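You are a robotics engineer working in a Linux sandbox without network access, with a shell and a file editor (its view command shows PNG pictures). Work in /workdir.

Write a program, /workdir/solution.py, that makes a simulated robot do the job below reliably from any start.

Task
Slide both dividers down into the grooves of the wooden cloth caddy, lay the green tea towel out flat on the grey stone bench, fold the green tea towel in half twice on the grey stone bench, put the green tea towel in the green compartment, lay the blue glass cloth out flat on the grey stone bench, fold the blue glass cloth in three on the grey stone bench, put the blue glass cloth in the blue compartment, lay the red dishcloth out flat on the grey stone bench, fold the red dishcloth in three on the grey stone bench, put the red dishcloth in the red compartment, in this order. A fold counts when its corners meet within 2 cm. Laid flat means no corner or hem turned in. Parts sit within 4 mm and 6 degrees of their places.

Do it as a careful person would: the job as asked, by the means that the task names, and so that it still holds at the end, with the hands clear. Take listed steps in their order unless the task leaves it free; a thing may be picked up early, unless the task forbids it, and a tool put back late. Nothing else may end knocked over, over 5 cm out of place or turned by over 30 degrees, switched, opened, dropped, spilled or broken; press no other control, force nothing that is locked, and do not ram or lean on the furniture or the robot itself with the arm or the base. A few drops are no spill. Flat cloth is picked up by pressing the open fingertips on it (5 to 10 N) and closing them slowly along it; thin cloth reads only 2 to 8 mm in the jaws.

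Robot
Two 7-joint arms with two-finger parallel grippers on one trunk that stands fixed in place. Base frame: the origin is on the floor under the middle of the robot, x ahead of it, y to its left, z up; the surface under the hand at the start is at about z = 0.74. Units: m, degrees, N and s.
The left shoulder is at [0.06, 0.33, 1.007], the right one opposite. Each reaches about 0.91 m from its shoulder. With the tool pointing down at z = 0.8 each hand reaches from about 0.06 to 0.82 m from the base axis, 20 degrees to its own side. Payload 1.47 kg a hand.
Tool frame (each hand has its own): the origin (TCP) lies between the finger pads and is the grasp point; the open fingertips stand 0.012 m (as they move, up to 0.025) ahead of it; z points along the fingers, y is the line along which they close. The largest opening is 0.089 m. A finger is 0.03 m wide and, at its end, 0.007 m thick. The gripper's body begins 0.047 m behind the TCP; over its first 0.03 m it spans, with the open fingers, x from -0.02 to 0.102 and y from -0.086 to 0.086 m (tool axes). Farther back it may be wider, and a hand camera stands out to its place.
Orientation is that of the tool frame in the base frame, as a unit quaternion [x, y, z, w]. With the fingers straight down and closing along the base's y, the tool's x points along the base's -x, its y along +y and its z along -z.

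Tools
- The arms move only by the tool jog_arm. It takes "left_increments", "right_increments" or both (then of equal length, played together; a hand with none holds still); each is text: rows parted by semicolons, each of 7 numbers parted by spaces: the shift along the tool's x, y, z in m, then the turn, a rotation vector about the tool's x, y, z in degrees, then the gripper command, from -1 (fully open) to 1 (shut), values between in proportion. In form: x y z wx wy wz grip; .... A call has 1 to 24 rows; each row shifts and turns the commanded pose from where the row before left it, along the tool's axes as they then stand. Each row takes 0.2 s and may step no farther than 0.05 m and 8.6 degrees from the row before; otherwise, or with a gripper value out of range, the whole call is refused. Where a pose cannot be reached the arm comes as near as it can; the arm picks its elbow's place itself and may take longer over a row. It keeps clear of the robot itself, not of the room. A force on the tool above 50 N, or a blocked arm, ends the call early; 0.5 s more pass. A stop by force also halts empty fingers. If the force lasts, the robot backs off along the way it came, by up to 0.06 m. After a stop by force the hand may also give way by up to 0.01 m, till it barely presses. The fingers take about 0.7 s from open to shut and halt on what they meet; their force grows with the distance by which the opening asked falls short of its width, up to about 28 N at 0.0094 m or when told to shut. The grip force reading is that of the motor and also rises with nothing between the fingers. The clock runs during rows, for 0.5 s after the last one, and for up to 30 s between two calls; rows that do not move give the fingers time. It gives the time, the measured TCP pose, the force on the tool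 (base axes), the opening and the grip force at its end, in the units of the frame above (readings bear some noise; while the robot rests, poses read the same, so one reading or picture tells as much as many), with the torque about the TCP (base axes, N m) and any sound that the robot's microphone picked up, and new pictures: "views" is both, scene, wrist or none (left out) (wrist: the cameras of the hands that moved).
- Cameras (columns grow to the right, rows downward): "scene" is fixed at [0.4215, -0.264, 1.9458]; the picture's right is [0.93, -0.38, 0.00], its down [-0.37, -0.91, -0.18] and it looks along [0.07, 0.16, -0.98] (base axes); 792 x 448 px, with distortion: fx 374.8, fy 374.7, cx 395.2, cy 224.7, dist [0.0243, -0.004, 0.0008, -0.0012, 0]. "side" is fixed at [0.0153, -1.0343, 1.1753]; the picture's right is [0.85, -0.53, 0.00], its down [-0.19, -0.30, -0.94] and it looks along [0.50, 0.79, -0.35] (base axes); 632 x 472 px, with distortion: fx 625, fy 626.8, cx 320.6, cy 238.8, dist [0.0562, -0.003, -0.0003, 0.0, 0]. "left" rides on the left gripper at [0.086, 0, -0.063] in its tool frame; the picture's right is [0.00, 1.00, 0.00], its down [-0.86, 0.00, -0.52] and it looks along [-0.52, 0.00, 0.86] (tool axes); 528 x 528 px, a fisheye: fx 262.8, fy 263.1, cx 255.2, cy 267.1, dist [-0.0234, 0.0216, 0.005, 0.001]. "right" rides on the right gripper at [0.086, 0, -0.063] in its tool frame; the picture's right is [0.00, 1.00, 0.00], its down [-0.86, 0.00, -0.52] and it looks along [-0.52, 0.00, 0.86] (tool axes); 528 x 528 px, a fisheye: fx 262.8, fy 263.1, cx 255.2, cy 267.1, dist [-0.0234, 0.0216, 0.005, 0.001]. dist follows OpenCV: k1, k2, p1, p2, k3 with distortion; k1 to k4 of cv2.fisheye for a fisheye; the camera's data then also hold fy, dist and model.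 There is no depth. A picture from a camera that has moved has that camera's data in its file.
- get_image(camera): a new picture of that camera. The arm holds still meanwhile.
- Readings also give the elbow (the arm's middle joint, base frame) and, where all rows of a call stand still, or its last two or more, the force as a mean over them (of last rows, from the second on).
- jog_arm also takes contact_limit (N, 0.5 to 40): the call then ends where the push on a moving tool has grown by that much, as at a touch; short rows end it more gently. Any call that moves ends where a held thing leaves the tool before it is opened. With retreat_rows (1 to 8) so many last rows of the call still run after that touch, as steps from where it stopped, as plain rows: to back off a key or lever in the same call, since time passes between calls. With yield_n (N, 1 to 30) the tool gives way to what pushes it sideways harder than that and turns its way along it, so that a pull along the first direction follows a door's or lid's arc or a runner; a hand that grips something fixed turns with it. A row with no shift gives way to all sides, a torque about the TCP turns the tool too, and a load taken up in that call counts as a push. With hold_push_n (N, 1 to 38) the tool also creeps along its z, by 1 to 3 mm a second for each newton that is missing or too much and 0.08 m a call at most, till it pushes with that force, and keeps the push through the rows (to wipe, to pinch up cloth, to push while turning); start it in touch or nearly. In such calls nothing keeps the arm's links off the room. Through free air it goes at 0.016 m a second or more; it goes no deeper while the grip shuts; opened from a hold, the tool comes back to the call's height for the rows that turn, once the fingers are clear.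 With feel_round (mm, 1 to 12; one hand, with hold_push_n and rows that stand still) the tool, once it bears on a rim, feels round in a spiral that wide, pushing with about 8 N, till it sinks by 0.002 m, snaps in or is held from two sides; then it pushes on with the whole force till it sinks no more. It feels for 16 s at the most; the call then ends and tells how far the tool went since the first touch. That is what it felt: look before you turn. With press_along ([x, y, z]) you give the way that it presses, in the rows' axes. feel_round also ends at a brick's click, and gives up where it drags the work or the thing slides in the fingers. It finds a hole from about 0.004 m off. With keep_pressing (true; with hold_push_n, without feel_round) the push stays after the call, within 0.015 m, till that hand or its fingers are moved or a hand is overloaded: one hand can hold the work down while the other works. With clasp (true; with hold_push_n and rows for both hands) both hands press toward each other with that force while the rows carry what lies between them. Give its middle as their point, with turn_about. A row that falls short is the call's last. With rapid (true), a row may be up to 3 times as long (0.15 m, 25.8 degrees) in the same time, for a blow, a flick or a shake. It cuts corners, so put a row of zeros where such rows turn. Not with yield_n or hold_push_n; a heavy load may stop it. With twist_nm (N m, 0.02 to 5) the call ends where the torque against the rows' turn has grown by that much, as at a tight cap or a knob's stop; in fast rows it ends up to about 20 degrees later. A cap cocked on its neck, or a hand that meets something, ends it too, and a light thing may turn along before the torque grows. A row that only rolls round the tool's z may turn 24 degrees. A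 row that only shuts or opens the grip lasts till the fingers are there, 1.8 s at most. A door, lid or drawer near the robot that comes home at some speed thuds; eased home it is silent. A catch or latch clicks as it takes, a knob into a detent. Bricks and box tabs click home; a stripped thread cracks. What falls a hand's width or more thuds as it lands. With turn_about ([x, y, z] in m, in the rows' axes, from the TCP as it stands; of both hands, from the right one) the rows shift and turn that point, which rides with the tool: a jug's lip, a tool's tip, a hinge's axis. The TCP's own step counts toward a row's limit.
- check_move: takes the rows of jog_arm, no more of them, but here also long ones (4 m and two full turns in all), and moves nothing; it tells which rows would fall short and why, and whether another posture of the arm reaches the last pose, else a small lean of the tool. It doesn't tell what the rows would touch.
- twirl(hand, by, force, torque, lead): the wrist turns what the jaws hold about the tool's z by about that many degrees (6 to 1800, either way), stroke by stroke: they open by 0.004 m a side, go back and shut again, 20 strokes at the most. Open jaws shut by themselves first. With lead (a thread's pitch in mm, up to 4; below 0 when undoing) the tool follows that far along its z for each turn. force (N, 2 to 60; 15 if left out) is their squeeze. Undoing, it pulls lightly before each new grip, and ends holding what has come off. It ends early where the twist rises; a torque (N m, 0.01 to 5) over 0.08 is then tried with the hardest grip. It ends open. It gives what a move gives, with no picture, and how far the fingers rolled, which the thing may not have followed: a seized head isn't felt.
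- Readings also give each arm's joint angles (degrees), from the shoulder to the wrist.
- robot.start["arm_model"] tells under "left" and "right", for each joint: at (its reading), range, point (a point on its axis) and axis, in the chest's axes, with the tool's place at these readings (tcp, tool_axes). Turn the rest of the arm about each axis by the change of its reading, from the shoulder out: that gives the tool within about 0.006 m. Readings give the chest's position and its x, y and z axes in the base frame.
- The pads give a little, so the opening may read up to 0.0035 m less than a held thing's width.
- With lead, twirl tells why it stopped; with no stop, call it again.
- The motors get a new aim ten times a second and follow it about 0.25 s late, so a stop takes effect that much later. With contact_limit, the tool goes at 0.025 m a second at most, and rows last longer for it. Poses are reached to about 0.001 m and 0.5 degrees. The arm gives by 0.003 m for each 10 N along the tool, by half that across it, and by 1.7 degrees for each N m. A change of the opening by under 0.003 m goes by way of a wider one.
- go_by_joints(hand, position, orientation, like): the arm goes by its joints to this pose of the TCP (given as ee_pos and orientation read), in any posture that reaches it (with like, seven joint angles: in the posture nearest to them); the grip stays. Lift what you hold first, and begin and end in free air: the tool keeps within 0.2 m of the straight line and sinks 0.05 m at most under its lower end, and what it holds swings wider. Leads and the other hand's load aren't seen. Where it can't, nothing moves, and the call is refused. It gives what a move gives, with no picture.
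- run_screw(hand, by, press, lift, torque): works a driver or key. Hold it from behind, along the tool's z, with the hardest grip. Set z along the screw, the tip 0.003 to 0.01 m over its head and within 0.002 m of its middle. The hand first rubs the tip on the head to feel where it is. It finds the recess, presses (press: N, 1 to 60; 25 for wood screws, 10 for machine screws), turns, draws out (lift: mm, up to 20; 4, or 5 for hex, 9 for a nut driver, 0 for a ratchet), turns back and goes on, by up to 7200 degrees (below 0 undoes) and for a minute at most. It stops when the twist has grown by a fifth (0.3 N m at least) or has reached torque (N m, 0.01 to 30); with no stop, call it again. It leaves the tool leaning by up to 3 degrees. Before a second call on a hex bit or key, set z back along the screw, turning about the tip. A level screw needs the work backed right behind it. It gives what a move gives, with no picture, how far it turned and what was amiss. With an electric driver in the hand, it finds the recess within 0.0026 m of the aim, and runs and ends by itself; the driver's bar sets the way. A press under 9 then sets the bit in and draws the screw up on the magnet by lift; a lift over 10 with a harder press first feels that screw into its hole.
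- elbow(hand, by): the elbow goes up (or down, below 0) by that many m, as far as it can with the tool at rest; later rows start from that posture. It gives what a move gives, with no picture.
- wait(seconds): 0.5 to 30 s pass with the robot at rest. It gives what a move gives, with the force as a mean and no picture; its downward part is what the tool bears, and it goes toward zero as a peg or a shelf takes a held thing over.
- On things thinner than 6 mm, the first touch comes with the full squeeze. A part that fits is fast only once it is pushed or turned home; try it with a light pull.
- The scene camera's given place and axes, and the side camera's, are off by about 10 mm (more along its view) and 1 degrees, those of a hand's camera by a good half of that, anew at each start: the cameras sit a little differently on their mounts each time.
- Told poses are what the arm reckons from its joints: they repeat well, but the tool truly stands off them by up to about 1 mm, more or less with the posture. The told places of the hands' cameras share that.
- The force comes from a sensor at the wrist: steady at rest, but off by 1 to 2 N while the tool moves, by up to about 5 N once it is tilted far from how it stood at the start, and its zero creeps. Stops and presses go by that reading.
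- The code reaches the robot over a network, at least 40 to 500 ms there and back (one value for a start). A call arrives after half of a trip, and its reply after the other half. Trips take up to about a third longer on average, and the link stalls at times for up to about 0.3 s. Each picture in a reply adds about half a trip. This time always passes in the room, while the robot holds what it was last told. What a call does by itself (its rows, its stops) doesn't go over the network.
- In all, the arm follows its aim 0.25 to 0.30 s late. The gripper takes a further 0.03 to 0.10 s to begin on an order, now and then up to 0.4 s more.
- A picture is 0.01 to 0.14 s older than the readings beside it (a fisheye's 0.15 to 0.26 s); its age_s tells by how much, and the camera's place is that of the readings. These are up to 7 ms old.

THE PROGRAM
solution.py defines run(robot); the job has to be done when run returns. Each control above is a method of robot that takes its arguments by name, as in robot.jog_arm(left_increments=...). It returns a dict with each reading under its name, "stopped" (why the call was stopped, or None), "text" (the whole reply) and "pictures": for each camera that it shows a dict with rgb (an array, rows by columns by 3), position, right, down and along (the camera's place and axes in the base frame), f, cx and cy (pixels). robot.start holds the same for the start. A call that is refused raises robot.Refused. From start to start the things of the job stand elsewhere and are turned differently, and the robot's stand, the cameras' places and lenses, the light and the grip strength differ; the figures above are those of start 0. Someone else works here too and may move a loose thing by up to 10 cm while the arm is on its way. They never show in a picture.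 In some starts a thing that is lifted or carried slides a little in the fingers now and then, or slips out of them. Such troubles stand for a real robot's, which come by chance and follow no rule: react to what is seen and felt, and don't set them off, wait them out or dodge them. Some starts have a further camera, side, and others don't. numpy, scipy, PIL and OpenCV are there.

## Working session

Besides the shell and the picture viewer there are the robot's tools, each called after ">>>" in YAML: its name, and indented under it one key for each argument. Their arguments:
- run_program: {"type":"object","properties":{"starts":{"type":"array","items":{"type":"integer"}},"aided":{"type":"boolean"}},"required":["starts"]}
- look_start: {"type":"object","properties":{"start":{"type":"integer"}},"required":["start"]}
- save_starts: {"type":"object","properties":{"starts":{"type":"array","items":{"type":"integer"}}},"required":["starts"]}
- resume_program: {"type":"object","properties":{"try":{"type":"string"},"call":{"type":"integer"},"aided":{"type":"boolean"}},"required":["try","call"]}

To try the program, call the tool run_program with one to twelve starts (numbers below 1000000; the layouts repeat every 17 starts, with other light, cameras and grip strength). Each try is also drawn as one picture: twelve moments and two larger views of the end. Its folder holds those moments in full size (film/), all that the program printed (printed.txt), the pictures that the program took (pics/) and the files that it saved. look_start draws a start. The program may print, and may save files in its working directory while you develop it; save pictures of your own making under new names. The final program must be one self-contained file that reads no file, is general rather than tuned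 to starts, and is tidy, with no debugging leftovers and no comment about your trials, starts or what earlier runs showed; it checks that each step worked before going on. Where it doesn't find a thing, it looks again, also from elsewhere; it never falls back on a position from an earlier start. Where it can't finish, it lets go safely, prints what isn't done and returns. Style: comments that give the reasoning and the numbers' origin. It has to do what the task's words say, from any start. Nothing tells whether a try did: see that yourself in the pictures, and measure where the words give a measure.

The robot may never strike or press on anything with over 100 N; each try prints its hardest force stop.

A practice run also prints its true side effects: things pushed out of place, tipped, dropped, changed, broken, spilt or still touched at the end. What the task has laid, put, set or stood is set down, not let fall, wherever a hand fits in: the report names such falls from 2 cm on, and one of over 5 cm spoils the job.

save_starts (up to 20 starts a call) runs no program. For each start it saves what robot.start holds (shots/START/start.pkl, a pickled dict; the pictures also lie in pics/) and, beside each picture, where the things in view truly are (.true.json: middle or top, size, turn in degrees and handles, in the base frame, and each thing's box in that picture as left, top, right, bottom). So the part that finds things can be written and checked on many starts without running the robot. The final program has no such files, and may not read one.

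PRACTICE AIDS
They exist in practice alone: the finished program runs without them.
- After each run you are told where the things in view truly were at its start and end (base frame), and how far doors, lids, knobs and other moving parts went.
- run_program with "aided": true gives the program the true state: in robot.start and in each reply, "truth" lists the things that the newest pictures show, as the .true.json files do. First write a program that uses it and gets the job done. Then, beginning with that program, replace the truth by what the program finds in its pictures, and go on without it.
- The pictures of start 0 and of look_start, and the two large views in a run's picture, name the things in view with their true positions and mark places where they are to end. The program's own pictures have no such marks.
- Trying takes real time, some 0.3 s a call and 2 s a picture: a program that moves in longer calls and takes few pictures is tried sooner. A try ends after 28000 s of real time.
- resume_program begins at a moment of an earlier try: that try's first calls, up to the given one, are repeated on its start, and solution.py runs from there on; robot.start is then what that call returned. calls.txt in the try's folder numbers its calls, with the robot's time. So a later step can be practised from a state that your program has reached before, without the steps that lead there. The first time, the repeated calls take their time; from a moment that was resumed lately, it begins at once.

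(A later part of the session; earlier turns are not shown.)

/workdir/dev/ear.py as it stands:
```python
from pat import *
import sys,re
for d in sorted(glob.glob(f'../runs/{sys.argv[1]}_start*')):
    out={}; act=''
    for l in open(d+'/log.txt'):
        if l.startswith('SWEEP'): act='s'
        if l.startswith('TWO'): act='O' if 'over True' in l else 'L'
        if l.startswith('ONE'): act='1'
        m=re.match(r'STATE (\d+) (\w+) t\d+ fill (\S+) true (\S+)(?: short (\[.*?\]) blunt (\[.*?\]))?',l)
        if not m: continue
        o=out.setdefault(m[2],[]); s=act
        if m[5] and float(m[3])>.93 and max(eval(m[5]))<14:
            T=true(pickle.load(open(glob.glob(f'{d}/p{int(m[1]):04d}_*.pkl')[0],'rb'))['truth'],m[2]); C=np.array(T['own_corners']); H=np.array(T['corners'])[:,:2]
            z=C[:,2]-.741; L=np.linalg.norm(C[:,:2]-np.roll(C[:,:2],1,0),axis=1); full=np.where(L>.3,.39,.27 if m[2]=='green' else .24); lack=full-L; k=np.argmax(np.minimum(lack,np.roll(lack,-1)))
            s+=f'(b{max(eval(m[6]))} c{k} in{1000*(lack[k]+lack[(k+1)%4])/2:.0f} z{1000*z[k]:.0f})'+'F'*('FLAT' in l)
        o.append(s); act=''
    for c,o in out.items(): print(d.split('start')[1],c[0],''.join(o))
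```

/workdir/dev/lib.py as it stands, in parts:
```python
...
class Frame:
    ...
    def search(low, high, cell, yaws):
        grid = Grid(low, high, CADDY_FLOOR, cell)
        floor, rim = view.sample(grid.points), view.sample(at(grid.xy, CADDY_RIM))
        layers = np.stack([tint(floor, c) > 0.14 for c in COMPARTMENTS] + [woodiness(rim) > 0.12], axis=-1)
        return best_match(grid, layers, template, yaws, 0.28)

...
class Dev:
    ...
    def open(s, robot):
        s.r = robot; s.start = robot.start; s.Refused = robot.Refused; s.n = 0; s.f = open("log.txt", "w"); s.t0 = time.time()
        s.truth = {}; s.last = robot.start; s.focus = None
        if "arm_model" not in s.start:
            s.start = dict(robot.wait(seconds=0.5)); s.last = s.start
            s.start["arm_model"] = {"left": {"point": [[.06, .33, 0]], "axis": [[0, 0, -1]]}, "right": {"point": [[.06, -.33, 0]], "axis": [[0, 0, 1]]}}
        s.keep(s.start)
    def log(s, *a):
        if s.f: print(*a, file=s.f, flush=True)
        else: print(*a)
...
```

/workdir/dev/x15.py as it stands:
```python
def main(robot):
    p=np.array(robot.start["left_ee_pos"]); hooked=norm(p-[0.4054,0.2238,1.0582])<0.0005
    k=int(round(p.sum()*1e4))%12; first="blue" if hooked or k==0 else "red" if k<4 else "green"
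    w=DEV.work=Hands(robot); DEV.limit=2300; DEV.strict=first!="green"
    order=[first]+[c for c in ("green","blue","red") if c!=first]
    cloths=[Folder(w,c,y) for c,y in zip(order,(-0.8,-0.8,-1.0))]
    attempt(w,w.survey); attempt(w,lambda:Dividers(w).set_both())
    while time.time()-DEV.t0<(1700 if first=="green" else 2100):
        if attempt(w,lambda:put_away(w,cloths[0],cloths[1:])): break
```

>>> run_program:
  starts: [115,120,121,122,123,124,125,126,127,128,129,130]
  aided: true

```text
start 115: the program ran to its end; ended at 2877 s after 1227 calls; force stops 0; side effects: none; picture: runs/043_start115/film.png
truly, at the start (base frame, m): wooden cloth caddy middle [0.588, -0.175, 0.765], turned -94.0 degrees; caddy divider middle [0.512, -0.485, 0.766], turned -4.0 degrees; caddy divider middle [0.509, -0.529, 0.766], turned -4.0 degrees; green tea towel middle [0.828, 0.322, 0.764], its own corners [[0.732, 0.35, 0.751], [0.791, 0.249, 0.741], [0.854, 0.267, 0.748], [0.86, 0.455, 0.741]], 22% lying open; grey stone bench top [0.612, -0.35, 0.74], turned -90.0 degrees; green compartment top [0.707, -0.184, 0.745], turned -94.0 degrees; blue glass cloth middle [0.405, 0.293, 0.759], its own corners [[0.485, 0.313, 0.741], [0.485, 0.259, 0.761], [0.315, 0.223, 0.741], [0.444, 0.26, 0.767]], 27% lying open; blue compartment top [0.56, -0.173, 0.745], turned -94.0 degrees; red dishcloth middle [0.575, 0.32, 0.754], its own corners [[0.592, 0.349, 0.741], [0.635, 0.254, 0.741], [0.452, 0.327, 0.749], [0.577, 0.446, 0.741]], 41% lying open; red compartment top [0.441, -0.164, 0.745], turned -94.0 degrees; pink tray middle [0.511, -0.507, 0.749], turned -94.0 degrees
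truly, at the end (base frame, m): wooden cloth caddy middle [0.59, -0.175, 0.765], turned -94.0 degrees; caddy divider middle [0.621, -0.176, 0.767], turned 85.0 degrees; caddy divider middle [0.502, -0.168, 0.767], turned -94.0 degrees; green tea towel middle [0.525, -0.632, 0.757], its own corners [[0.436, -0.643, 0.742], [0.49, -0.553, 0.764], [0.498, -0.687, 0.753], [0.577, -0.58, 0.785]], 19% lying open; grey stone bench top [0.612, -0.35, 0.74], turned -90.0 degrees; green compartment top [0.708, -0.184, 0.745], turned -94.0 degrees; blue glass cloth middle [0.506, 0.185, 0.747], its own corners [[0.595, 0.032, 0.741], [0.546, 0.221, 0.741], [0.403, 0.291, 0.759], [0.563, 0.211, 0.764]], 47% lying open; blue compartment top [0.561, -0.173, 0.745], turned -94.0 degrees; red dishcloth middle [0.618, -0.109, 0.771], its own corners [[0.668, -0.256, 0.754], [0.609, -0.166, 0.753], [0.548, 0.031, 0.755], [0.62, -0.145, 0.749]], 41% lying open; red compartment top [0.443, -0.164, 0.745], turned -94.0 degrees; pink tray middle [0.511, -0.505, 0.749], turned -94.0 degrees

start 120: the program ran to its end; ended at 1353 s after 580 calls; force stops 0; side effects: none; picture: runs/043_start120/film.png
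truly, at the start (base frame, m): wooden cloth caddy middle [0.595, -0.265, 0.765], turned 76.0 degrees; caddy divider middle [0.586, -0.548, 0.766], turned 5.0 degrees; caddy divider middle [0.59, -0.592, 0.766], turned 5.0 degrees; green tea towel middle [0.837, 0.264, 0.765], its own corners [[0.737, 0.308, 0.741], [0.782, 0.184, 0.741], [0.878, 0.181, 0.743], [0.867, 0.36, 0.753]], 22% lying open; grey stone bench top [0.612, -0.4, 0.74], turned -90.0 degrees; green compartment top [0.479, -0.237, 0.745], turned 76.0 degrees; blue glass cloth middle [0.405, 0.259, 0.758], its own corners [[0.474, 0.296, 0.741], [0.473, 0.211, 0.741], [0.319, 0.181, 0.741], [0.45, 0.27, 0.767]], 27% lying open; blue compartment top [0.622, -0.272, 0.745], turned 76.0 degrees; red dishcloth middle [0.582, 0.325, 0.755], its own corners [[0.579, 0.332, 0.741], [0.631, 0.251, 0.759], [0.476, 0.242, 0.741], [0.53, 0.45, 0.741]], 45% lying open; red compartment top [0.738, -0.3, 0.745], turned 76.0 degrees; pink tray middle [0.588, -0.57, 0.749], turned -85.0 degrees
truly, at the end (base frame, m): wooden cloth caddy middle [0.599, -0.266, 0.765], turned 76.0 degrees; caddy divider middle [0.569, -0.258, 0.767], turned 76.0 degrees; caddy divider middle [0.685, -0.286, 0.767], turned 76.0 degrees; green tea towel middle [0.494, -0.836, 0.752], its own corners [[0.522, -0.819, 0.741], [0.463, -0.767, 0.743], [0.433, -0.77, 0.765], [0.45, -0.777, 0.741]], 24% lying open; grey stone bench top [0.612, -0.4, 0.74], turned -90.0 degrees; green compartment top [0.483, -0.238, 0.745], turned 76.0 degrees; blue glass cloth middle [0.48, -0.995, 0.755], its own corners [[0.425, -0.969, 0.745], [0.428, -0.989, 0.764], [0.439, -1.009, 0.741], [0.556, -1.009, 0.741]], 21% lying open; blue compartment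 top [0.627, -0.272, 0.745], turned 76.0 degrees; red dishcloth middle [0.431, 0.113, 0.748], its own corners [[0.434, 0.199, 0.744], [0.359, -0.014, 0.743], [0.577, 0.05, 0.745], [0.442, 0.208, 0.762]], 54% lying open; red compartment top [0.742, -0.3, 0.745], turned 76.0 degrees; pink tray middle [0.588, -0.571, 0.749], turned -85.0 degrees

start 121: the program ran to its end; ended at 1065 s after 505 calls; force stops 0; side effects: none; picture: runs/043_start121/film.png
truly, at the start (base frame, m): wooden cloth caddy middle [0.461, -0.295, 0.765], turned 90.0 degrees; caddy divider middle [0.52, -0.55, 0.766], turned 12.0 degrees; caddy divider middle [0.529, -0.593, 0.766], turned 12.0 degrees; green tea towel middle [0.717, 0.273, 0.762], its own corners [[0.648, 0.321, 0.743], [0.676, 0.197, 0.741], [0.795, 0.207, 0.742], [0.762, 0.397, 0.741]], 23% lying open; grey stone bench top [0.512, -0.4, 0.74], turned -90.0 degrees; green compartment top [0.342, -0.295, 0.745], turned 90.0 degrees; blue glass cloth middle [0.308, 0.249, 0.758], its own corners [[0.37, 0.306, 0.741], [0.386, 0.256, 0.747], [0.249, 0.162, 0.741], [0.334, 0.256, 0.772]], 26% lying open; blue compartment top [0.49, -0.295, 0.745], turned 90.0 degrees; red dishcloth middle [0.471, 0.232, 0.755], its own corners [[0.48, 0.26, 0.741], [0.53, 0.171, 0.759], [0.366, 0.251, 0.779], [0.49, 0.352, 0.741]], 38% lying open; red compartment top [0.609, -0.296, 0.745], turned 90.0 degrees
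truly, at the end (base frame, m): wooden cloth caddy middle [0.463, -0.292, 0.765], turned 90.0 degrees; caddy divider middle [0.431, -0.292, 0.767], turned 90.0 degrees; caddy divider middle [0.55, -0.292, 0.767], turned 90.0 degrees; green tea towel middle [0.338, -0.295, 0.749], its own corners [[0.399, -0.395, 0.747], [0.393, -0.391, 0.746], [0.394, -0.391, 0.758], [0.396, -0.394, 0.755]], 26% lying open; grey stone bench top [0.512, -0.4, 0.74], turned -90.0 degrees; green compartment top [0.344, -0.291, 0.745], turned 90.0 degrees; blue glass cloth middle [0.368, -0.958, 0.754], its own corners [[0.347, -1.04, 0.743], [0.334, -0.996, 0.766], [0.272, -0.975, 0.754], [0.458, -0.963, 0.743]], 27% lying open; blue compartment top [0.491, -0.292, 0.745], turned 90.0 degrees; red dishcloth middle [0.388, -1.024, 0.759], its own corners [[0.446, -1.001, 0.742], [0.304, -1.028, 0.746], [0.334, -0.978, 0.783], [0.433, -1.013, 0.741]], 21% lying open; red compartment top [0.61, -0.293, 0.745], turned 90.0 degrees

start 122: the program ran to its end; ended at 1446 s after 650 calls; force stops 0; side effects: none; picture: runs/043_start122/film.png
truly, at the start (base frame, m): wooden cloth caddy middle [0.539, -0.272, 0.765], turned -99.0 degrees; caddy divider middle [0.508, -0.55, 0.766], turned -5.0 degrees; caddy divider middle [0.504, -0.594, 0.766], turned -5.0 degrees; green tea towel middle [0.714, 0.261, 0.763], its own corners [[0.647, 0.316, 0.741], [0.677, 0.18, 0.741], [0.743, 0.218, 0.752], [0.753, 0.372, 0.742]], 21% lying open; grey stone bench top [0.512, -0.4, 0.74], turned -90.0 degrees; green compartment top [0.657, -0.291, 0.745], turned -99.0 degrees; blue glass cloth middle [0.283, 0.278, 0.757], its own corners [[0.347, 0.325, 0.741], [0.383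, 0.277, 0.756], [0.248, 0.159, 0.743], [0.284, 0.267, 0.766]], 32% lying open; blue compartment top [0.511, -0.267, 0.745], turned -99.0 degrees; red dishcloth middle [0.467, 0.277, 0.757], its own corners [[0.469, 0.296, 0.741], [0.544, 0.195, 0.749], [0.459, 0.266, 0.788], [0.427, 0.405, 0.741]], 39% lying open; red compartment top [0.394, -0.248, 0.745], turned -99.0 degrees
truly, at the end (base frame, m): wooden cloth caddy middle [0.536, -0.266, 0.765], turned -98.0 degrees; caddy divider middle [0.567, -0.271, 0.767], turned 82.0 degrees; caddy divider middle [0.449, -0.254, 0.767], turned 82.0 degrees; green tea towel middle [0.402, 0.117, 0.744], its own corners [[0.321, 0.34, 0.741], [0.542, 0.265, 0.741], [0.461, -0.101, 0.741], [0.422, -0.028, 0.75]], 71% lying open; grey stone bench top [0.512, -0.4, 0.74], turned -90.0 degrees; green compartment top [0.654, -0.282, 0.745], turned -98.0 degrees; blue glass cloth middle [0.371, -0.824, 0.757], its own corners [[0.381, -0.798, 0.741], [0.416, -0.904, 0.741], [0.318, -0.783, 0.752], [0.429, -0.778, 0.741]], 20% lying open; blue compartment top [0.508, -0.262, 0.745], turned -98.0 degrees; red dishcloth middle [0.393, -0.988, 0.757], its own corners [[0.363, -1.038, 0.743], [0.333, -0.972, 0.745], [0.35, -1.041, 0.741], [0.425, -0.942, 0.741]], 24% lying open; red compartment top [0.39, -0.245, 0.745], turned -98.0 degrees; pink tray middle [0.507, -0.571, 0.749], turned -96.0 degrees

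start 123: the program ran to its end; ended at 1319 s after 562 calls; force stops 0; side effects: none; picture: runs/043_start123/film.png
truly, at the start (base frame, m): wooden cloth caddy middle [0.514, -0.204, 0.765], turned -96.0 degrees; caddy divider middle [0.446, -0.486, 0.766], turned -17.0 degrees; caddy divider middle [0.433, -0.528, 0.766], turned -17.0 degrees; green tea towel middle [0.715, 0.341, 0.763], its own corners [[0.653, 0.382, 0.741], [0.676, 0.249, 0.741], [0.752, 0.361, 0.803], [0.71, 0.458, 0.742]], 23% lying open; grey stone bench top [0.512, -0.35, 0.74], turned -90.0 degrees; green compartment top [0.632, -0.216, 0.745], turned -96.0 degrees; blue glass cloth middle [0.307, 0.288, 0.757], its own corners [[0.38, 0.331, 0.741], [0.399, 0.271, 0.756], [0.244, 0.196, 0.741], [0.3, 0.298, 0.792]], 30% lying open; blue compartment top [0.486, -0.201, 0.745], turned -96.0 degrees; red dishcloth middle [0.468, 0.406, 0.755], its own corners [[0.479, 0.438, 0.741], [0.536, 0.312, 0.747], [0.414, 0.352, 0.753], [0.451, 0.536, 0.741]], 37% lying open; red compartment top [0.367, -0.189, 0.745], turned -96.0 degrees; pink tray middle [0.439, -0.507, 0.749], turned -107.0 degrees
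truly, at the end (base frame, m): wooden cloth caddy middle [0.514, -0.204, 0.765], turned -96.0 degrees; caddy divider middle [0.545, -0.207, 0.767], turned -96.0 degrees; caddy divider middle [0.426, -0.195, 0.767], turned -96.0 degrees; green tea towel middle [0.458, 0.204, 0.742], its own corners [[0.566, -0.006, 0.741], [0.312, 0.043, 0.741], [0.351, 0.418, 0.745], [0.587, 0.371, 0.742]], 98% lying open; grey stone bench top [0.512, -0.35, 0.74], turned -90.0 degrees; green compartment top [0.632, -0.216, 0.745], turned -96.0 degrees; blue glass cloth middle [0.401, -0.841, 0.755], its own corners [[0.397, -0.861, 0.743], [0.376, -0.805, 0.741], [0.336, -0.795, 0.741], [0.418, -0.779, 0.741]], 24% lying open; blue compartment top [0.485, -0.201, 0.745], turned -96.0 degrees; red dishcloth middle [0.384, -0.986, 0.751], its own corners [[0.337, -0.967, 0.744], [0.335, -0.999, 0.759], [0.295, -0.951, 0.741], [0.509, -0.978, 0.742]], 29% lying open; red compartment top [0.367, -0.189, 0.745], turned -96.0 degrees; pink tray middle [0.44, -0.505, 0.749], turned -107.0 degrees

start 124: the program ran to its end; ended at 1259 s after 537 calls; force stops 0; side effects: none; picture: runs/043_start124/film.png
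truly, at the start (base frame, m): wooden cloth caddy middle [0.522, -0.198, 0.765], turned 106.0 degrees; caddy divider middle [0.533, -0.502, 0.766], turned -19.0 degrees; caddy divider middle [0.519, -0.544, 0.766], turned -19.0 degrees; green tea towel middle [0.721, 0.4, 0.76], its own corners [[0.648, 0.442, 0.741], [0.69, 0.303, 0.741], [0.733, 0.48, 0.76], [0.727, 0.558, 0.741]], 27% lying open; grey stone bench top [0.512, -0.35, 0.74], turned -90.0 degrees; green compartment top [0.408, -0.231, 0.745], turned 106.0 degrees; blue glass cloth middle [0.279, 0.34, 0.755], its own corners [[0.365, 0.368, 0.746], [0.378, 0.306, 0.757], [0.219, 0.259, 0.706], [0.281, 0.346, 0.792]], 31% lying open; blue compartment top [0.55, -0.19, 0.745], turned 106.0 degrees; red dishcloth middle [0.471, 0.318, 0.757], its own corners [[0.473, 0.344, 0.741], [0.531, 0.257, 0.756], [0.381, 0.288, 0.741], [0.437, 0.415, 0.741]], 32% lying open; red compartment top [0.664, -0.157, 0.745], turned 106.0 degrees; pink tray middle [0.526, -0.523, 0.749], turned -109.0 degrees
truly, at the end (base frame, m): wooden cloth caddy middle [0.523, -0.2, 0.765], turned 106.0 degrees; caddy divider middle [0.494, -0.209, 0.767], turned -74.0 degrees; caddy divider middle [0.607, -0.177, 0.767], turned -74.0 degrees; green tea towel middle [0.317, 0.223, 0.749], its own corners [[0.347, 0.044, 0.747], [0.32, 0.048, 0.741], [0.269, 0.32, 0.741], [0.358, 0.368, 0.751]], 41% lying open; grey stone bench top [0.512, -0.35, 0.74], turned -90.0 degrees; green compartment top [0.408, -0.233, 0.745], turned 106.0 degrees; blue glass cloth middle [0.373, -0.762, 0.756], its own corners [[0.337, -0.795, 0.741], [0.306, -0.798, 0.756], [0.329, -0.811, 0.746], [0.421, -0.731, 0.741]], 24% lying open; blue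 compartment top [0.55, -0.192, 0.745], turned 106.0 degrees; red dishcloth middle [0.417, -1.02, 0.759], its own corners [[0.487, -0.954, 0.741], [0.38, -1.077, 0.747], [0.323, -0.967, 0.741], [0.379, -1.078, 0.741]], 22% lying open; red compartment top [0.665, -0.159, 0.745], turned 106.0 degrees; pink tray middle [0.526, -0.523, 0.749], turned -109.0 degrees

start 125: the program ran to its end; ended at 1355 s after 684 calls; force stops 0; side effects: none; picture: runs/043_start125/film.png
truly, at the start (base frame, m): wooden cloth caddy middle [0.544, -0.365, 0.765], turned -95.0 degrees; caddy divider middle [0.508, -0.602, 0.766], turned -5.0 degrees; caddy divider middle [0.504, -0.646, 0.766], turned -5.0 degrees; green tea towel middle [0.768, 0.199, 0.765], its own corners [[0.683, 0.252, 0.741], [0.722, 0.14, 0.741], [0.815, 0.123, 0.823], [0.811, 0.316, 0.747]], 22% lying open; grey stone bench top [0.562, -0.45, 0.74], turned -90.0 degrees; green compartment top [0.662, -0.375, 0.745], turned -95.0 degrees; blue glass cloth middle [0.326, 0.271, 0.748], its own corners [[0.412, 0.311, 0.753], [0.428, 0.25, 0.761], [0.278, 0.172, 0.741], [0.223, 0.301, 0.682]], 37% lying open; blue compartment top [0.515, -0.363, 0.745], turned -95.0 degrees; red dishcloth middle [0.533, 0.182, 0.757], its own corners [[0.525, 0.192, 0.741], [0.592, 0.088, 0.744], [0.539, 0.206, 0.777], [0.531, 0.306, 0.741]], 35% lying open; red compartment top [0.396, -0.353, 0.745], turned -95.0 degrees; pink tray middle [0.506, -0.624, 0.749], turned -95.0 degrees
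truly, at the end (base frame, m): wooden cloth caddy middle [0.541, -0.364, 0.765], turned -95.0 degrees; caddy divider middle [0.571, -0.367, 0.767], turned -94.0 degrees; caddy divider middle [0.453, -0.357, 0.767], turned -94.0 degrees; green tea towel middle [0.66, -0.372, 0.752], its own corners [[0.713, -0.482, 0.751], [0.704, -0.482, 0.746], [0.748, -0.32, 0.767], [0.704, -0.464, 0.772]], 27% lying open; grey stone bench top [0.562, -0.45, 0.74], turned -90.0 degrees; green compartment top [0.66, -0.374, 0.745], turned -95.0 degrees; blue glass cloth middle [0.382, -0.77, 0.755], its own corners [[0.425, -0.802, 0.741], [0.427, -0.806, 0.747], [0.414, -0.859, 0.753], [0.396, -0.753, 0.741]], 24% lying open; blue compartment top [0.513, -0.362, 0.745], turned -95.0 degrees; red dishcloth middle [0.37, -0.959, 0.758], its own corners [[0.43, -0.971, 0.743], [0.431, -1.004, 0.741], [0.336, -1.007, 0.741], [0.424, -0.924, 0.741]], 22% lying open; red compartment top [0.394, -0.352, 0.745], turned -95.0 degrees; pink tray middle [0.506, -0.623, 0.749], turned -95.0 degrees

start 126: the program ran to its end; ended at 1434 s after 638 calls; force stops 0; side effects: none; picture: runs/043_start126/film.png
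truly, at the start (base frame, m): wooden cloth caddy middle [0.525, -0.223, 0.765], turned 73.0 degrees; caddy divider middle [0.42, -0.539, 0.766], turned -5.0 degrees; caddy divider middle [0.416, -0.583, 0.766], turned -5.0 degrees; green tea towel middle [0.716, 0.271, 0.763], its own corners [[0.631, 0.304, 0.741], [0.667, 0.175, 0.745], [0.755, 0.291, 0.757], [0.718, 0.426, 0.742]], 26% lying open; grey stone bench top [0.512, -0.4, 0.74], turned -90.0 degrees; green compartment top [0.411, -0.189, 0.745], turned 73.0 degrees; blue glass cloth middle [0.299, 0.246, 0.764], its own corners [[0.349, 0.293, 0.741], [0.395, 0.249, 0.742], [0.252, 0.137, 0.746], [0.318, 0.241, 0.77]], 30% lying open; blue compartment top [0.552, -0.232, 0.745], turned 73.0 degrees; red dishcloth middle [0.479, 0.288, 0.757], its own corners [[0.489, 0.296, 0.741], [0.453, 0.258, 0.741], [0.463, 0.356, 0.755], [0.538, 0.328, 0.741]], 21% lying open; red compartment top [0.666, -0.267, 0.745], turned 73.0 degrees
truly, at the end (base frame, m): wooden cloth caddy middle [0.525, -0.223, 0.765], turned 73.0 degrees; caddy divider middle [0.496, -0.214, 0.767], turned 73.0 degrees; caddy divider middle [0.609, -0.251, 0.767], turned 73.0 degrees; green tea towel middle [0.392, 0.266, 0.746], its own corners [[0.516, 0.467, 0.741], [0.338, 0.345, 0.741], [0.322, 0.035, 0.747], [0.388, 0.253, 0.751]], 44% lying open; grey stone bench top [0.512, -0.4, 0.74], turned -90.0 degrees; green compartment top [0.411, -0.189, 0.745], turned 73.0 degrees; blue glass cloth middle [0.432, -0.806, 0.761], its own corners [[0.484, -0.768, 0.741], [0.43, -0.877, 0.741], [0.325, -0.794, 0.741], [0.406, -0.858, 0.741]], 22% lying open; blue compartment top [0.552, -0.232, 0.745], turned 73.0 degrees; red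 dishcloth middle [0.368, -0.998, 0.75], its own corners [[0.478, -1.085, 0.745], [0.308, -1.031, 0.755], [0.321, -0.992, 0.771], [0.359, -0.928, 0.741]], 32% lying open; red compartment top [0.666, -0.267, 0.745], turned 73.0 degrees; pink tray middle [0.418, -0.561, 0.749], turned -95.0 degrees

start 127: the program ran to its end; ended at 1266 s after 546 calls; force stops 0; side effects: none; picture: runs/043_start127/film.png
truly, at the start (base frame, m): wooden cloth caddy middle [0.544, -0.26, 0.765], turned -95.0 degrees; caddy divider middle [0.535, -0.541, 0.766], turned 0.0 degrees; caddy divider middle [0.535, -0.585, 0.766], turned 0.0 degrees; green tea towel middle [0.726, 0.265, 0.762], its own corners [[0.664, 0.303, 0.741], [0.693, 0.19, 0.741], [0.723, 0.202, 0.774], [0.781, 0.394, 0.741]], 23% lying open; grey stone bench top [0.512, -0.4, 0.74], turned -90.0 degrees; green compartment top [0.663, -0.269, 0.745], turned -95.0 degrees; blue glass cloth middle [0.248, 0.3, 0.718], its own corners [[0.358, 0.332, 0.741], [0.313, 0.187, 0.741], [0.177, 0.248, 0.609], [0.205, 0.31, 0.693]], 44% lying open; blue compartment top [0.516, -0.258, 0.745], turned -95.0 degrees; red dishcloth middle [0.5, 0.317, 0.758], its own corners [[0.555, 0.347, 0.741], [0.544, 0.228, 0.764], [0.45, 0.257, 0.741], [0.449, 0.41, 0.742]], 33% lying open; red compartment top [0.397, -0.248, 0.745], turned -95.0 degrees
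truly, at the end (base frame, m): wooden cloth caddy middle [0.546, -0.26, 0.765], turned -95.0 degrees; caddy divider middle [0.578, -0.262, 0.767], turned 85.0 degrees; caddy divider middle [0.459, -0.253, 0.767], turned 85.0 degrees; green tea towel middle [0.44, 0.176, 0.744], its own corners [[0.334, -0.013, 0.741], [0.562, -0.012, 0.743], [0.597, 0.338, 0.743], [0.406, 0.355, 0.741]], 80% lying open; grey stone bench top [0.512, -0.4, 0.74], turned -90.0 degrees; green compartment top [0.665, -0.269, 0.745], turned -95.0 degrees; blue glass cloth middle [0.362, -0.828, 0.752], its own corners [[0.306, -0.746, 0.741], [0.32, -0.782, 0.751], [0.334, -0.787, 0.741], [0.423, -0.87, 0.741]], 28% lying open; blue compartment top [0.518, -0.257, 0.745], turned -95.0 degrees; red dishcloth middle [0.306, -0.973, 0.756], its own corners [[0.299, -1.046, 0.741], [0.276, -0.93, 0.75], [0.359, -1.005, 0.741], [0.335, -0.991, 0.75]], 27% lying open; red compartment top [0.399, -0.248, 0.745], turned -95.0 degrees; pink tray middle [0.535, -0.562, 0.749], turned -90.0 degrees

start 128: the program ran to its end; ended at 1605 s after 713 calls; force stops 0; side effects: none; picture: runs/043_start128/film.png
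truly, at the start (base frame, m): wooden cloth caddy middle [0.573, -0.252, 0.765], turned 100.0 degrees; caddy divider middle [0.514, -0.501, 0.766], turned 1.0 degrees; caddy divider middle [0.514, -0.545, 0.766], turned 1.0 degrees; green tea towel middle [0.69, 0.319, 0.76], its own corners [[0.761, 0.329, 0.741], [0.648, 0.342, 0.741], [0.67, 0.244, 0.755], [0.745, 0.229, 0.743]], 17% lying open; grey stone bench top [0.562, -0.35, 0.74], turned -90.0 degrees; green compartment top [0.455, -0.272, 0.745], turned 100.0 degrees; blue glass cloth middle [0.343, 0.323, 0.756], its own corners [[0.402, 0.389, 0.744], [0.439, 0.344, 0.759], [0.309, 0.227, 0.741], [0.333, 0.343, 0.781]], 32% lying open; blue compartment top [0.601, -0.247, 0.745], turned 100.0 degrees; red dishcloth middle [0.529, 0.338, 0.757], its own corners [[0.539, 0.346, 0.741], [0.503, 0.308, 0.741], [0.513, 0.406, 0.755], [0.588, 0.378, 0.741]], 21% lying open; red compartment top [0.718, -0.227, 0.745], turned 100.0 degrees; pink tray middle [0.514, -0.523, 0.749], turned -89.0 degrees
truly, at the end (base frame, m): wooden cloth caddy middle [0.575, -0.259, 0.765], turned 99.0 degrees; caddy divider middle [0.544, -0.265, 0.767], turned -81.0 degrees; caddy divider middle [0.662, -0.246, 0.767], turned -81.0 degrees; green tea towel middle [0.478, 0.18, 0.758], its own corners [[0.558, 0.1, 0.752], [0.54, 0.104, 0.741], [0.385, 0.184, 0.741], [0.433, 0.198, 0.741]], 24% lying open; grey stone bench top [0.562, -0.35, 0.74], turned -90.0 degrees; green compartment top [0.457, -0.278, 0.745], turned 99.0 degrees; blue glass cloth middle [0.374, -0.774, 0.754], its own corners [[0.407, -0.796, 0.741], [0.41, -0.813, 0.753], [0.425, -0.838, 0.741], [0.362, -0.774, 0.742]], 25% lying open; blue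 compartment top [0.603, -0.255, 0.745], turned 99.0 degrees; red dishcloth middle [0.403, -1.02, 0.756], its own corners [[0.41, -1.018, 0.741], [0.389, -0.978, 0.741], [0.452, -1.087, 0.741], [0.395, -1.014, 0.741]], 22% lying open; red compartment top [0.721, -0.236, 0.745], turned 99.0 degrees; pink tray middle [0.514, -0.523, 0.749], turned -89.0 degrees

start 129: the program ran to its end; ended at 1131 s after 527 calls; force stops 0; side effects: none; picture: runs/043_start129/film.png
truly, at the start (base frame, m): wooden cloth caddy middle [0.528, -0.267, 0.765], turned -91.0 degrees; caddy divider middle [0.478, -0.5, 0.766], turned 8.0 degrees; caddy divider middle [0.484, -0.543, 0.766], turned 8.0 degrees; green tea towel middle [0.708, 0.344, 0.765], its own corners [[0.629, 0.327, 0.753], [0.699, 0.239, 0.741], [0.798, 0.291, 0.764], [0.687, 0.476, 0.741]], 25% lying open; grey stone bench top [0.512, -0.35, 0.74], turned -90.0 degrees; green compartment top [0.647, -0.268, 0.745], turned -91.0 degrees; blue glass cloth middle [0.308, 0.288, 0.759], its own corners [[0.363, 0.333, 0.741], [0.393, 0.284, 0.762], [0.251, 0.199, 0.741], [0.341, 0.277, 0.762]], 26% lying open; blue compartment top [0.5, -0.266, 0.745], turned -91.0 degrees; red dishcloth middle [0.476, 0.328, 0.757], its own corners [[0.466, 0.343, 0.741], [0.529, 0.261, 0.753], [0.413, 0.277, 0.741], [0.43, 0.446, 0.742]], 33% lying open; red compartment top [0.381, -0.265, 0.745], turned -91.0 degrees
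truly, at the end (base frame, m): wooden cloth caddy middle [0.531, -0.284, 0.765], turned -88.0 degrees; caddy divider middle [0.562, -0.281, 0.767], turned 92.0 degrees; caddy divider middle [0.443, -0.286, 0.767], turned 92.0 degrees; green tea towel middle [0.351, -0.84, 0.756], its own corners [[0.31, -0.749, 0.741], [0.333, -0.821, 0.751], [0.381, -0.786, 0.741], [0.416, -0.869, 0.741]], 20% lying open; grey stone bench top [0.512, -0.35, 0.74], turned -90.0 degrees; green compartment top [0.65, -0.278, 0.745], turned -88.0 degrees; blue glass cloth middle [0.427, -1.032, 0.755], its own corners [[0.458, -0.976, 0.751], [0.364, -1.049, 0.752], [0.353, -0.983, 0.75], [0.425, -1.102, 0.751]], 24% lying open; blue compartment top [0.503, -0.285, 0.745], turned -88.0 degrees; red dishcloth middle [0.378, -0.287, 0.749], its own corners [[0.381, -0.161, 0.751], [0.341, -0.17, 0.758], [0.361, -0.412, 0.755], [0.424, -0.404, 0.746]], 40% lying open; red compartment top [0.384, -0.29, 0.745], turned -88.0 degrees; pink tray middle [0.481, -0.52, 0.749], turned -82.0 degrees

start 130: the program ran to its end; ended at 1353 s after 592 calls; force stops 0; side effects: none; picture: runs/043_start130/film.png
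truly, at the start (base frame, m): wooden cloth caddy middle [0.618, -0.291, 0.765], turned -90.0 degrees; caddy divider middle [0.547, -0.499, 0.766], turned -1.0 degrees; caddy divider middle [0.547, -0.543, 0.766], turned -1.0 degrees; green tea towel middle [0.804, 0.331, 0.766], its own corners [[0.748, 0.381, 0.751], [0.775, 0.25, 0.741], [0.856, 0.322, 0.79], [0.812, 0.484, 0.742]], 23% lying open; grey stone bench top [0.612, -0.35, 0.74], turned -90.0 degrees; green compartment top [0.737, -0.292, 0.745], turned -90.0 degrees; blue glass cloth middle [0.391, 0.319, 0.758], its own corners [[0.465, 0.354, 0.741], [0.493, 0.304, 0.754], [0.314, 0.243, 0.734], [0.399, 0.318, 0.783]], 28% lying open; blue compartment top [0.59, -0.291, 0.745], turned -90.0 degrees; red dishcloth middle [0.579, 0.338, 0.757], its own corners [[0.589, 0.346, 0.741], [0.553, 0.308, 0.741], [0.563, 0.406, 0.755], [0.638, 0.378, 0.741]], 21% lying open; red compartment top [0.471, -0.291, 0.745], turned -90.0 degrees
truly, at the end (base frame, m): wooden cloth caddy middle [0.621, -0.295, 0.765], turned -90.0 degrees; caddy divider middle [0.651, -0.294, 0.767], turned -90.0 degrees; caddy divider middle [0.533, -0.294, 0.767], turned -90.0 degrees; green tea towel middle [0.453, -0.801, 0.753], its own corners [[0.485, -0.681, 0.741], [0.552, -0.79, 0.741], [0.447, -0.821, 0.746], [0.408, -0.77, 0.788]], 28% lying open; grey stone bench top [0.612, -0.35, 0.74], turned -90.0 degrees; green compartment top [0.74, -0.294, 0.745], turned -90.0 degrees; blue glass cloth middle [0.681, -0.013, 0.744], its own corners [[0.539, -0.083, 0.743], [0.772, -0.133, 0.759], [0.799, -0.016, 0.742], [0.573, 0.032, 0.749]], 70% lying open; blue compartment top [0.592, -0.295, 0.745], turned -90.0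 degrees; red dishcloth middle [0.458, -1.027, 0.754], its own corners [[0.456, -1.042, 0.741], [0.472, -0.946, 0.744], [0.523, -1.042, 0.741], [0.44, -1.049, 0.741]], 30% lying open; red compartment top [0.473, -0.295, 0.745], turned -90.0 degrees; pink tray middle [0.547, -0.521, 0.749], turned -91.0 degrees
```

```bash
cd /workdir/dev; cat > g3.py <<'E'
import sys,glob,re
for d in sorted(glob.glob(f'../runs/{sys.argv[1]}_start*')):
    out=[]; n=0
    for l in open(d+'/log.txt'):
        if l[0]=='#': n=l.split()[0]; t=re.search(r'/(\d+) sim',l)[1]
        m=re.match(r'RESULT (\d+) (fold\d\d|stowed)\w* (\[[^\]]*\]) z (\[[^\]]*\])',l)
        if m:
            v=eval(m[3]); p=re.search(r'\{.*\}',l); p=list(eval(p[0]).values()) if p else ''
            out.append({'fold38':f'\n   {m[1]} F1{sorted(v)[:2]}','fold19':f'F2:{max(v)}z{max(eval(m[4]))}','fold23':f'\n   {m[1]} Z{v}','stowed':f'{m[1]}S:{max(v) if len(v)==6 else v}'}[m[2]].replace(', ',',')+str(p or ''))
        if l.startswith('CREASE'): ins=l.split()[1]
        if m and m[2] in('fold38','fold23'): out.append('i'+ins[3:])
        if l.startswith('FEEL'): out.append(l[5:].strip().replace(', ',',').replace('[-0. -0.] ',''))
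        m=re.match(r'SCOOP ([\d.]+) ',l)
        if m: out.append('g'+m[1])
        if l.startswith('TROUBLE'): out.append('!'+'_'.join(l.split()[-2:]))
        if l.startswith(('UNHOOK','Trace')): out.append(n+l[:6])
    print(d[-3:],'t'+t,*out)
E
python3 g3.py 043
```

```text
115 t5308 #155UNHOOK #204UNHOOK #253UNHOOK #301UNHOOK #349UNHOOK !come_apart #402UNHOOK #490UNHOOK #539UNHOOK #588UNHOOK #636UNHOOK !come_apart #692UNHOOK #741UNHOOK #789UNHOOK #837UNHOOK #885UNHOOK #935UNHOOK !come_apart #985UNHOOK #1036UNHOOK #1084UNHOOK #1132UNHOOK #1183UNHOOK
120 t2332 
   178 Z[68,71,8,15] i32 !out_crooked !the_cloth
121 t2082 
   410 F1[4,7] i32 g2.8 F2:14z9[0.0] [(4.0,2.9),(2.7,3.2),(4.1,3.2)] [-0.  0.] [[-18,-2],[-10,2],[-20,5],[-21,0]] g4.3 505S:13[0.018]
122 t2330 !that_move !the_fingers
123 t2323 
   228 F1[9,29] i32 g2.9 F2:28z17[0.008] [(4.3,1.8),(2.8,3.0),(4.2,2.4)] [-0.  0.] [[-7,9],[10,20],[-9,0],[-6,5]] g13.9 323S:34[0.018]
124 t2366 
   456 F1[9,33] i32 g2.9 F2:24z22[0.0] !out_crooked
125 t2303 !that_move 
   581 F1[10,12] i18 g2.8 F2:20z17[0.0] [(4.9,3.1),(3.2,2.8),(4.9,2.8)] [-0.  0.] [[9,-1],[12,10],[-1,10],[1,4]] g3.8 684S:169[0.01]
126 t2340
127 t2335
128 t2671 
   201 F1[17,27] i18 !out_crooked 
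   577 F1[13,18] i18 g2.9 F2:21z20[0.008] [(4.2,2.5),(2.7,2.9),(3.9,3.6)] [-0.  0.] [[9,7],[9,-6],[2,-3],[5,7]] g3.9 671S:242[0.01] !its_compartment
129 t2104 
   193 Z[41,90,-5,-1] i32 g3.6 234S:[40,92,1,-2][0.01] !measured_one 
   420 Z[67,67,7,7] i32 !out_crooked 
   483 Z[68,71,2,9] i32 g3.6 527S:[41,64,4,0][0.01]
130 t2318 !its_grooves 
   259 Z[67,61,2,6] i32 g3.4 301S:[68,56,9,0][0.018] !measured_one 
   505 Z[75,62,0,5] i32 g3.0 !the_fingers
```

```bash
cd /workdir/dev; ls src; wc src/*; python3 ear.py 043 2>&1 | head -80
```

```text
a_motion.py
b_vision.py
c_caddy.py
d_outline.py
e_work.py
f_dividers.py
g_hands.py
h_cloth.py
i_fold.py
j_job.py
   340   1846  15411 src/a_motion.py
    90    625   4449 src/b_vision.py
   260   1922  14830 src/c_caddy.py
   157   1148   9430 src/d_outline.py
   131    721   6856 src/e_work.py
   225   1298  12202 src/f_dividers.py
   322   2431  19105 src/g_hands.py
   314   2183  17910 src/h_cloth.py
   240   1813  14385 src/i_fold.py
    64    255   2339 src/j_job.py
  2143  14242 116917 total
115 b 1
120 r 1L(b2 c0 in5 z0)FLLL(b15 c1 in22 z0)s(b15 c0 in18 z4)s(b15 c0 in18 z4)s(b12 c0 in15 z2)s(b12 c0 in15 z2)s(b12 c0 in14 z2)s(b12 c1 in12 z0)L(b14 c3 in18 z20)s(b14 c1 in12 z0)s(b13 c1 in10 z0)s(b15 c1 in11 z0)OsLsOLsssss11LLL
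121 g 11LLLLLssssLsssLs(b5 c3 in7 z4)F
122 g 1L11LssssssssL1LsssLssssLssss(b13 c1 in27 z0)sss(b11 c1 in25 z0)LLL
123 g 1LLL(b6 c2 in14 z4)s(b5 c1 in10 z18)F1LLLLsssssssLsssss
124 g 11LLLOLsssssssssLsssOsLs(b8 c1 in4 z0)s(b7 c0 in5 z0)FLL
125 g 111LLLLsssLssLsssOsssL(b5 c3 in6 z1)s(b4 c0 in3 z5)F
126 g 1LLLsss(b10 c3 in23 z0)s(b14 c3 in28 z0)Lsss(b13 c2 in26 z6)ssss(b14 c3 in27 z0)OsssLssOLsss(b16 c3 in27 z0)ss1LL
127 g 11LLsssLssssOssss(b850 c3 in55 z0)Lss(b10 c2 in1 z0)ssOsLsss
128 g 11LLs(b2 c2 in2 z5)FLLLOLssssssssssLs(b2 c2 in17 z6)s(b2 c2 in15 z6)ss(b2 c2 in14 z5)s(b2 c2 in14 z5)s(b2 c2 in13 z5)s(b3 c2 in13 z4)OsssL(b8 c2 in11 z16)s(b5 c2 in4 z9)F1
129 r 1Ls(b6 c2 in9 z4)L(b4 c0 in1 z0)F1LLLssLssss(b3 c0 in11 z9)FLL(b4 c0 in4 z0)F
130 b 11Lssssss(b4 c2 in5 z1)F11LLsss(b6 c2 in9 z8)ss(b6 c0 in2 z8)sssssLs(b5 c2 in1 z1)F1L
```

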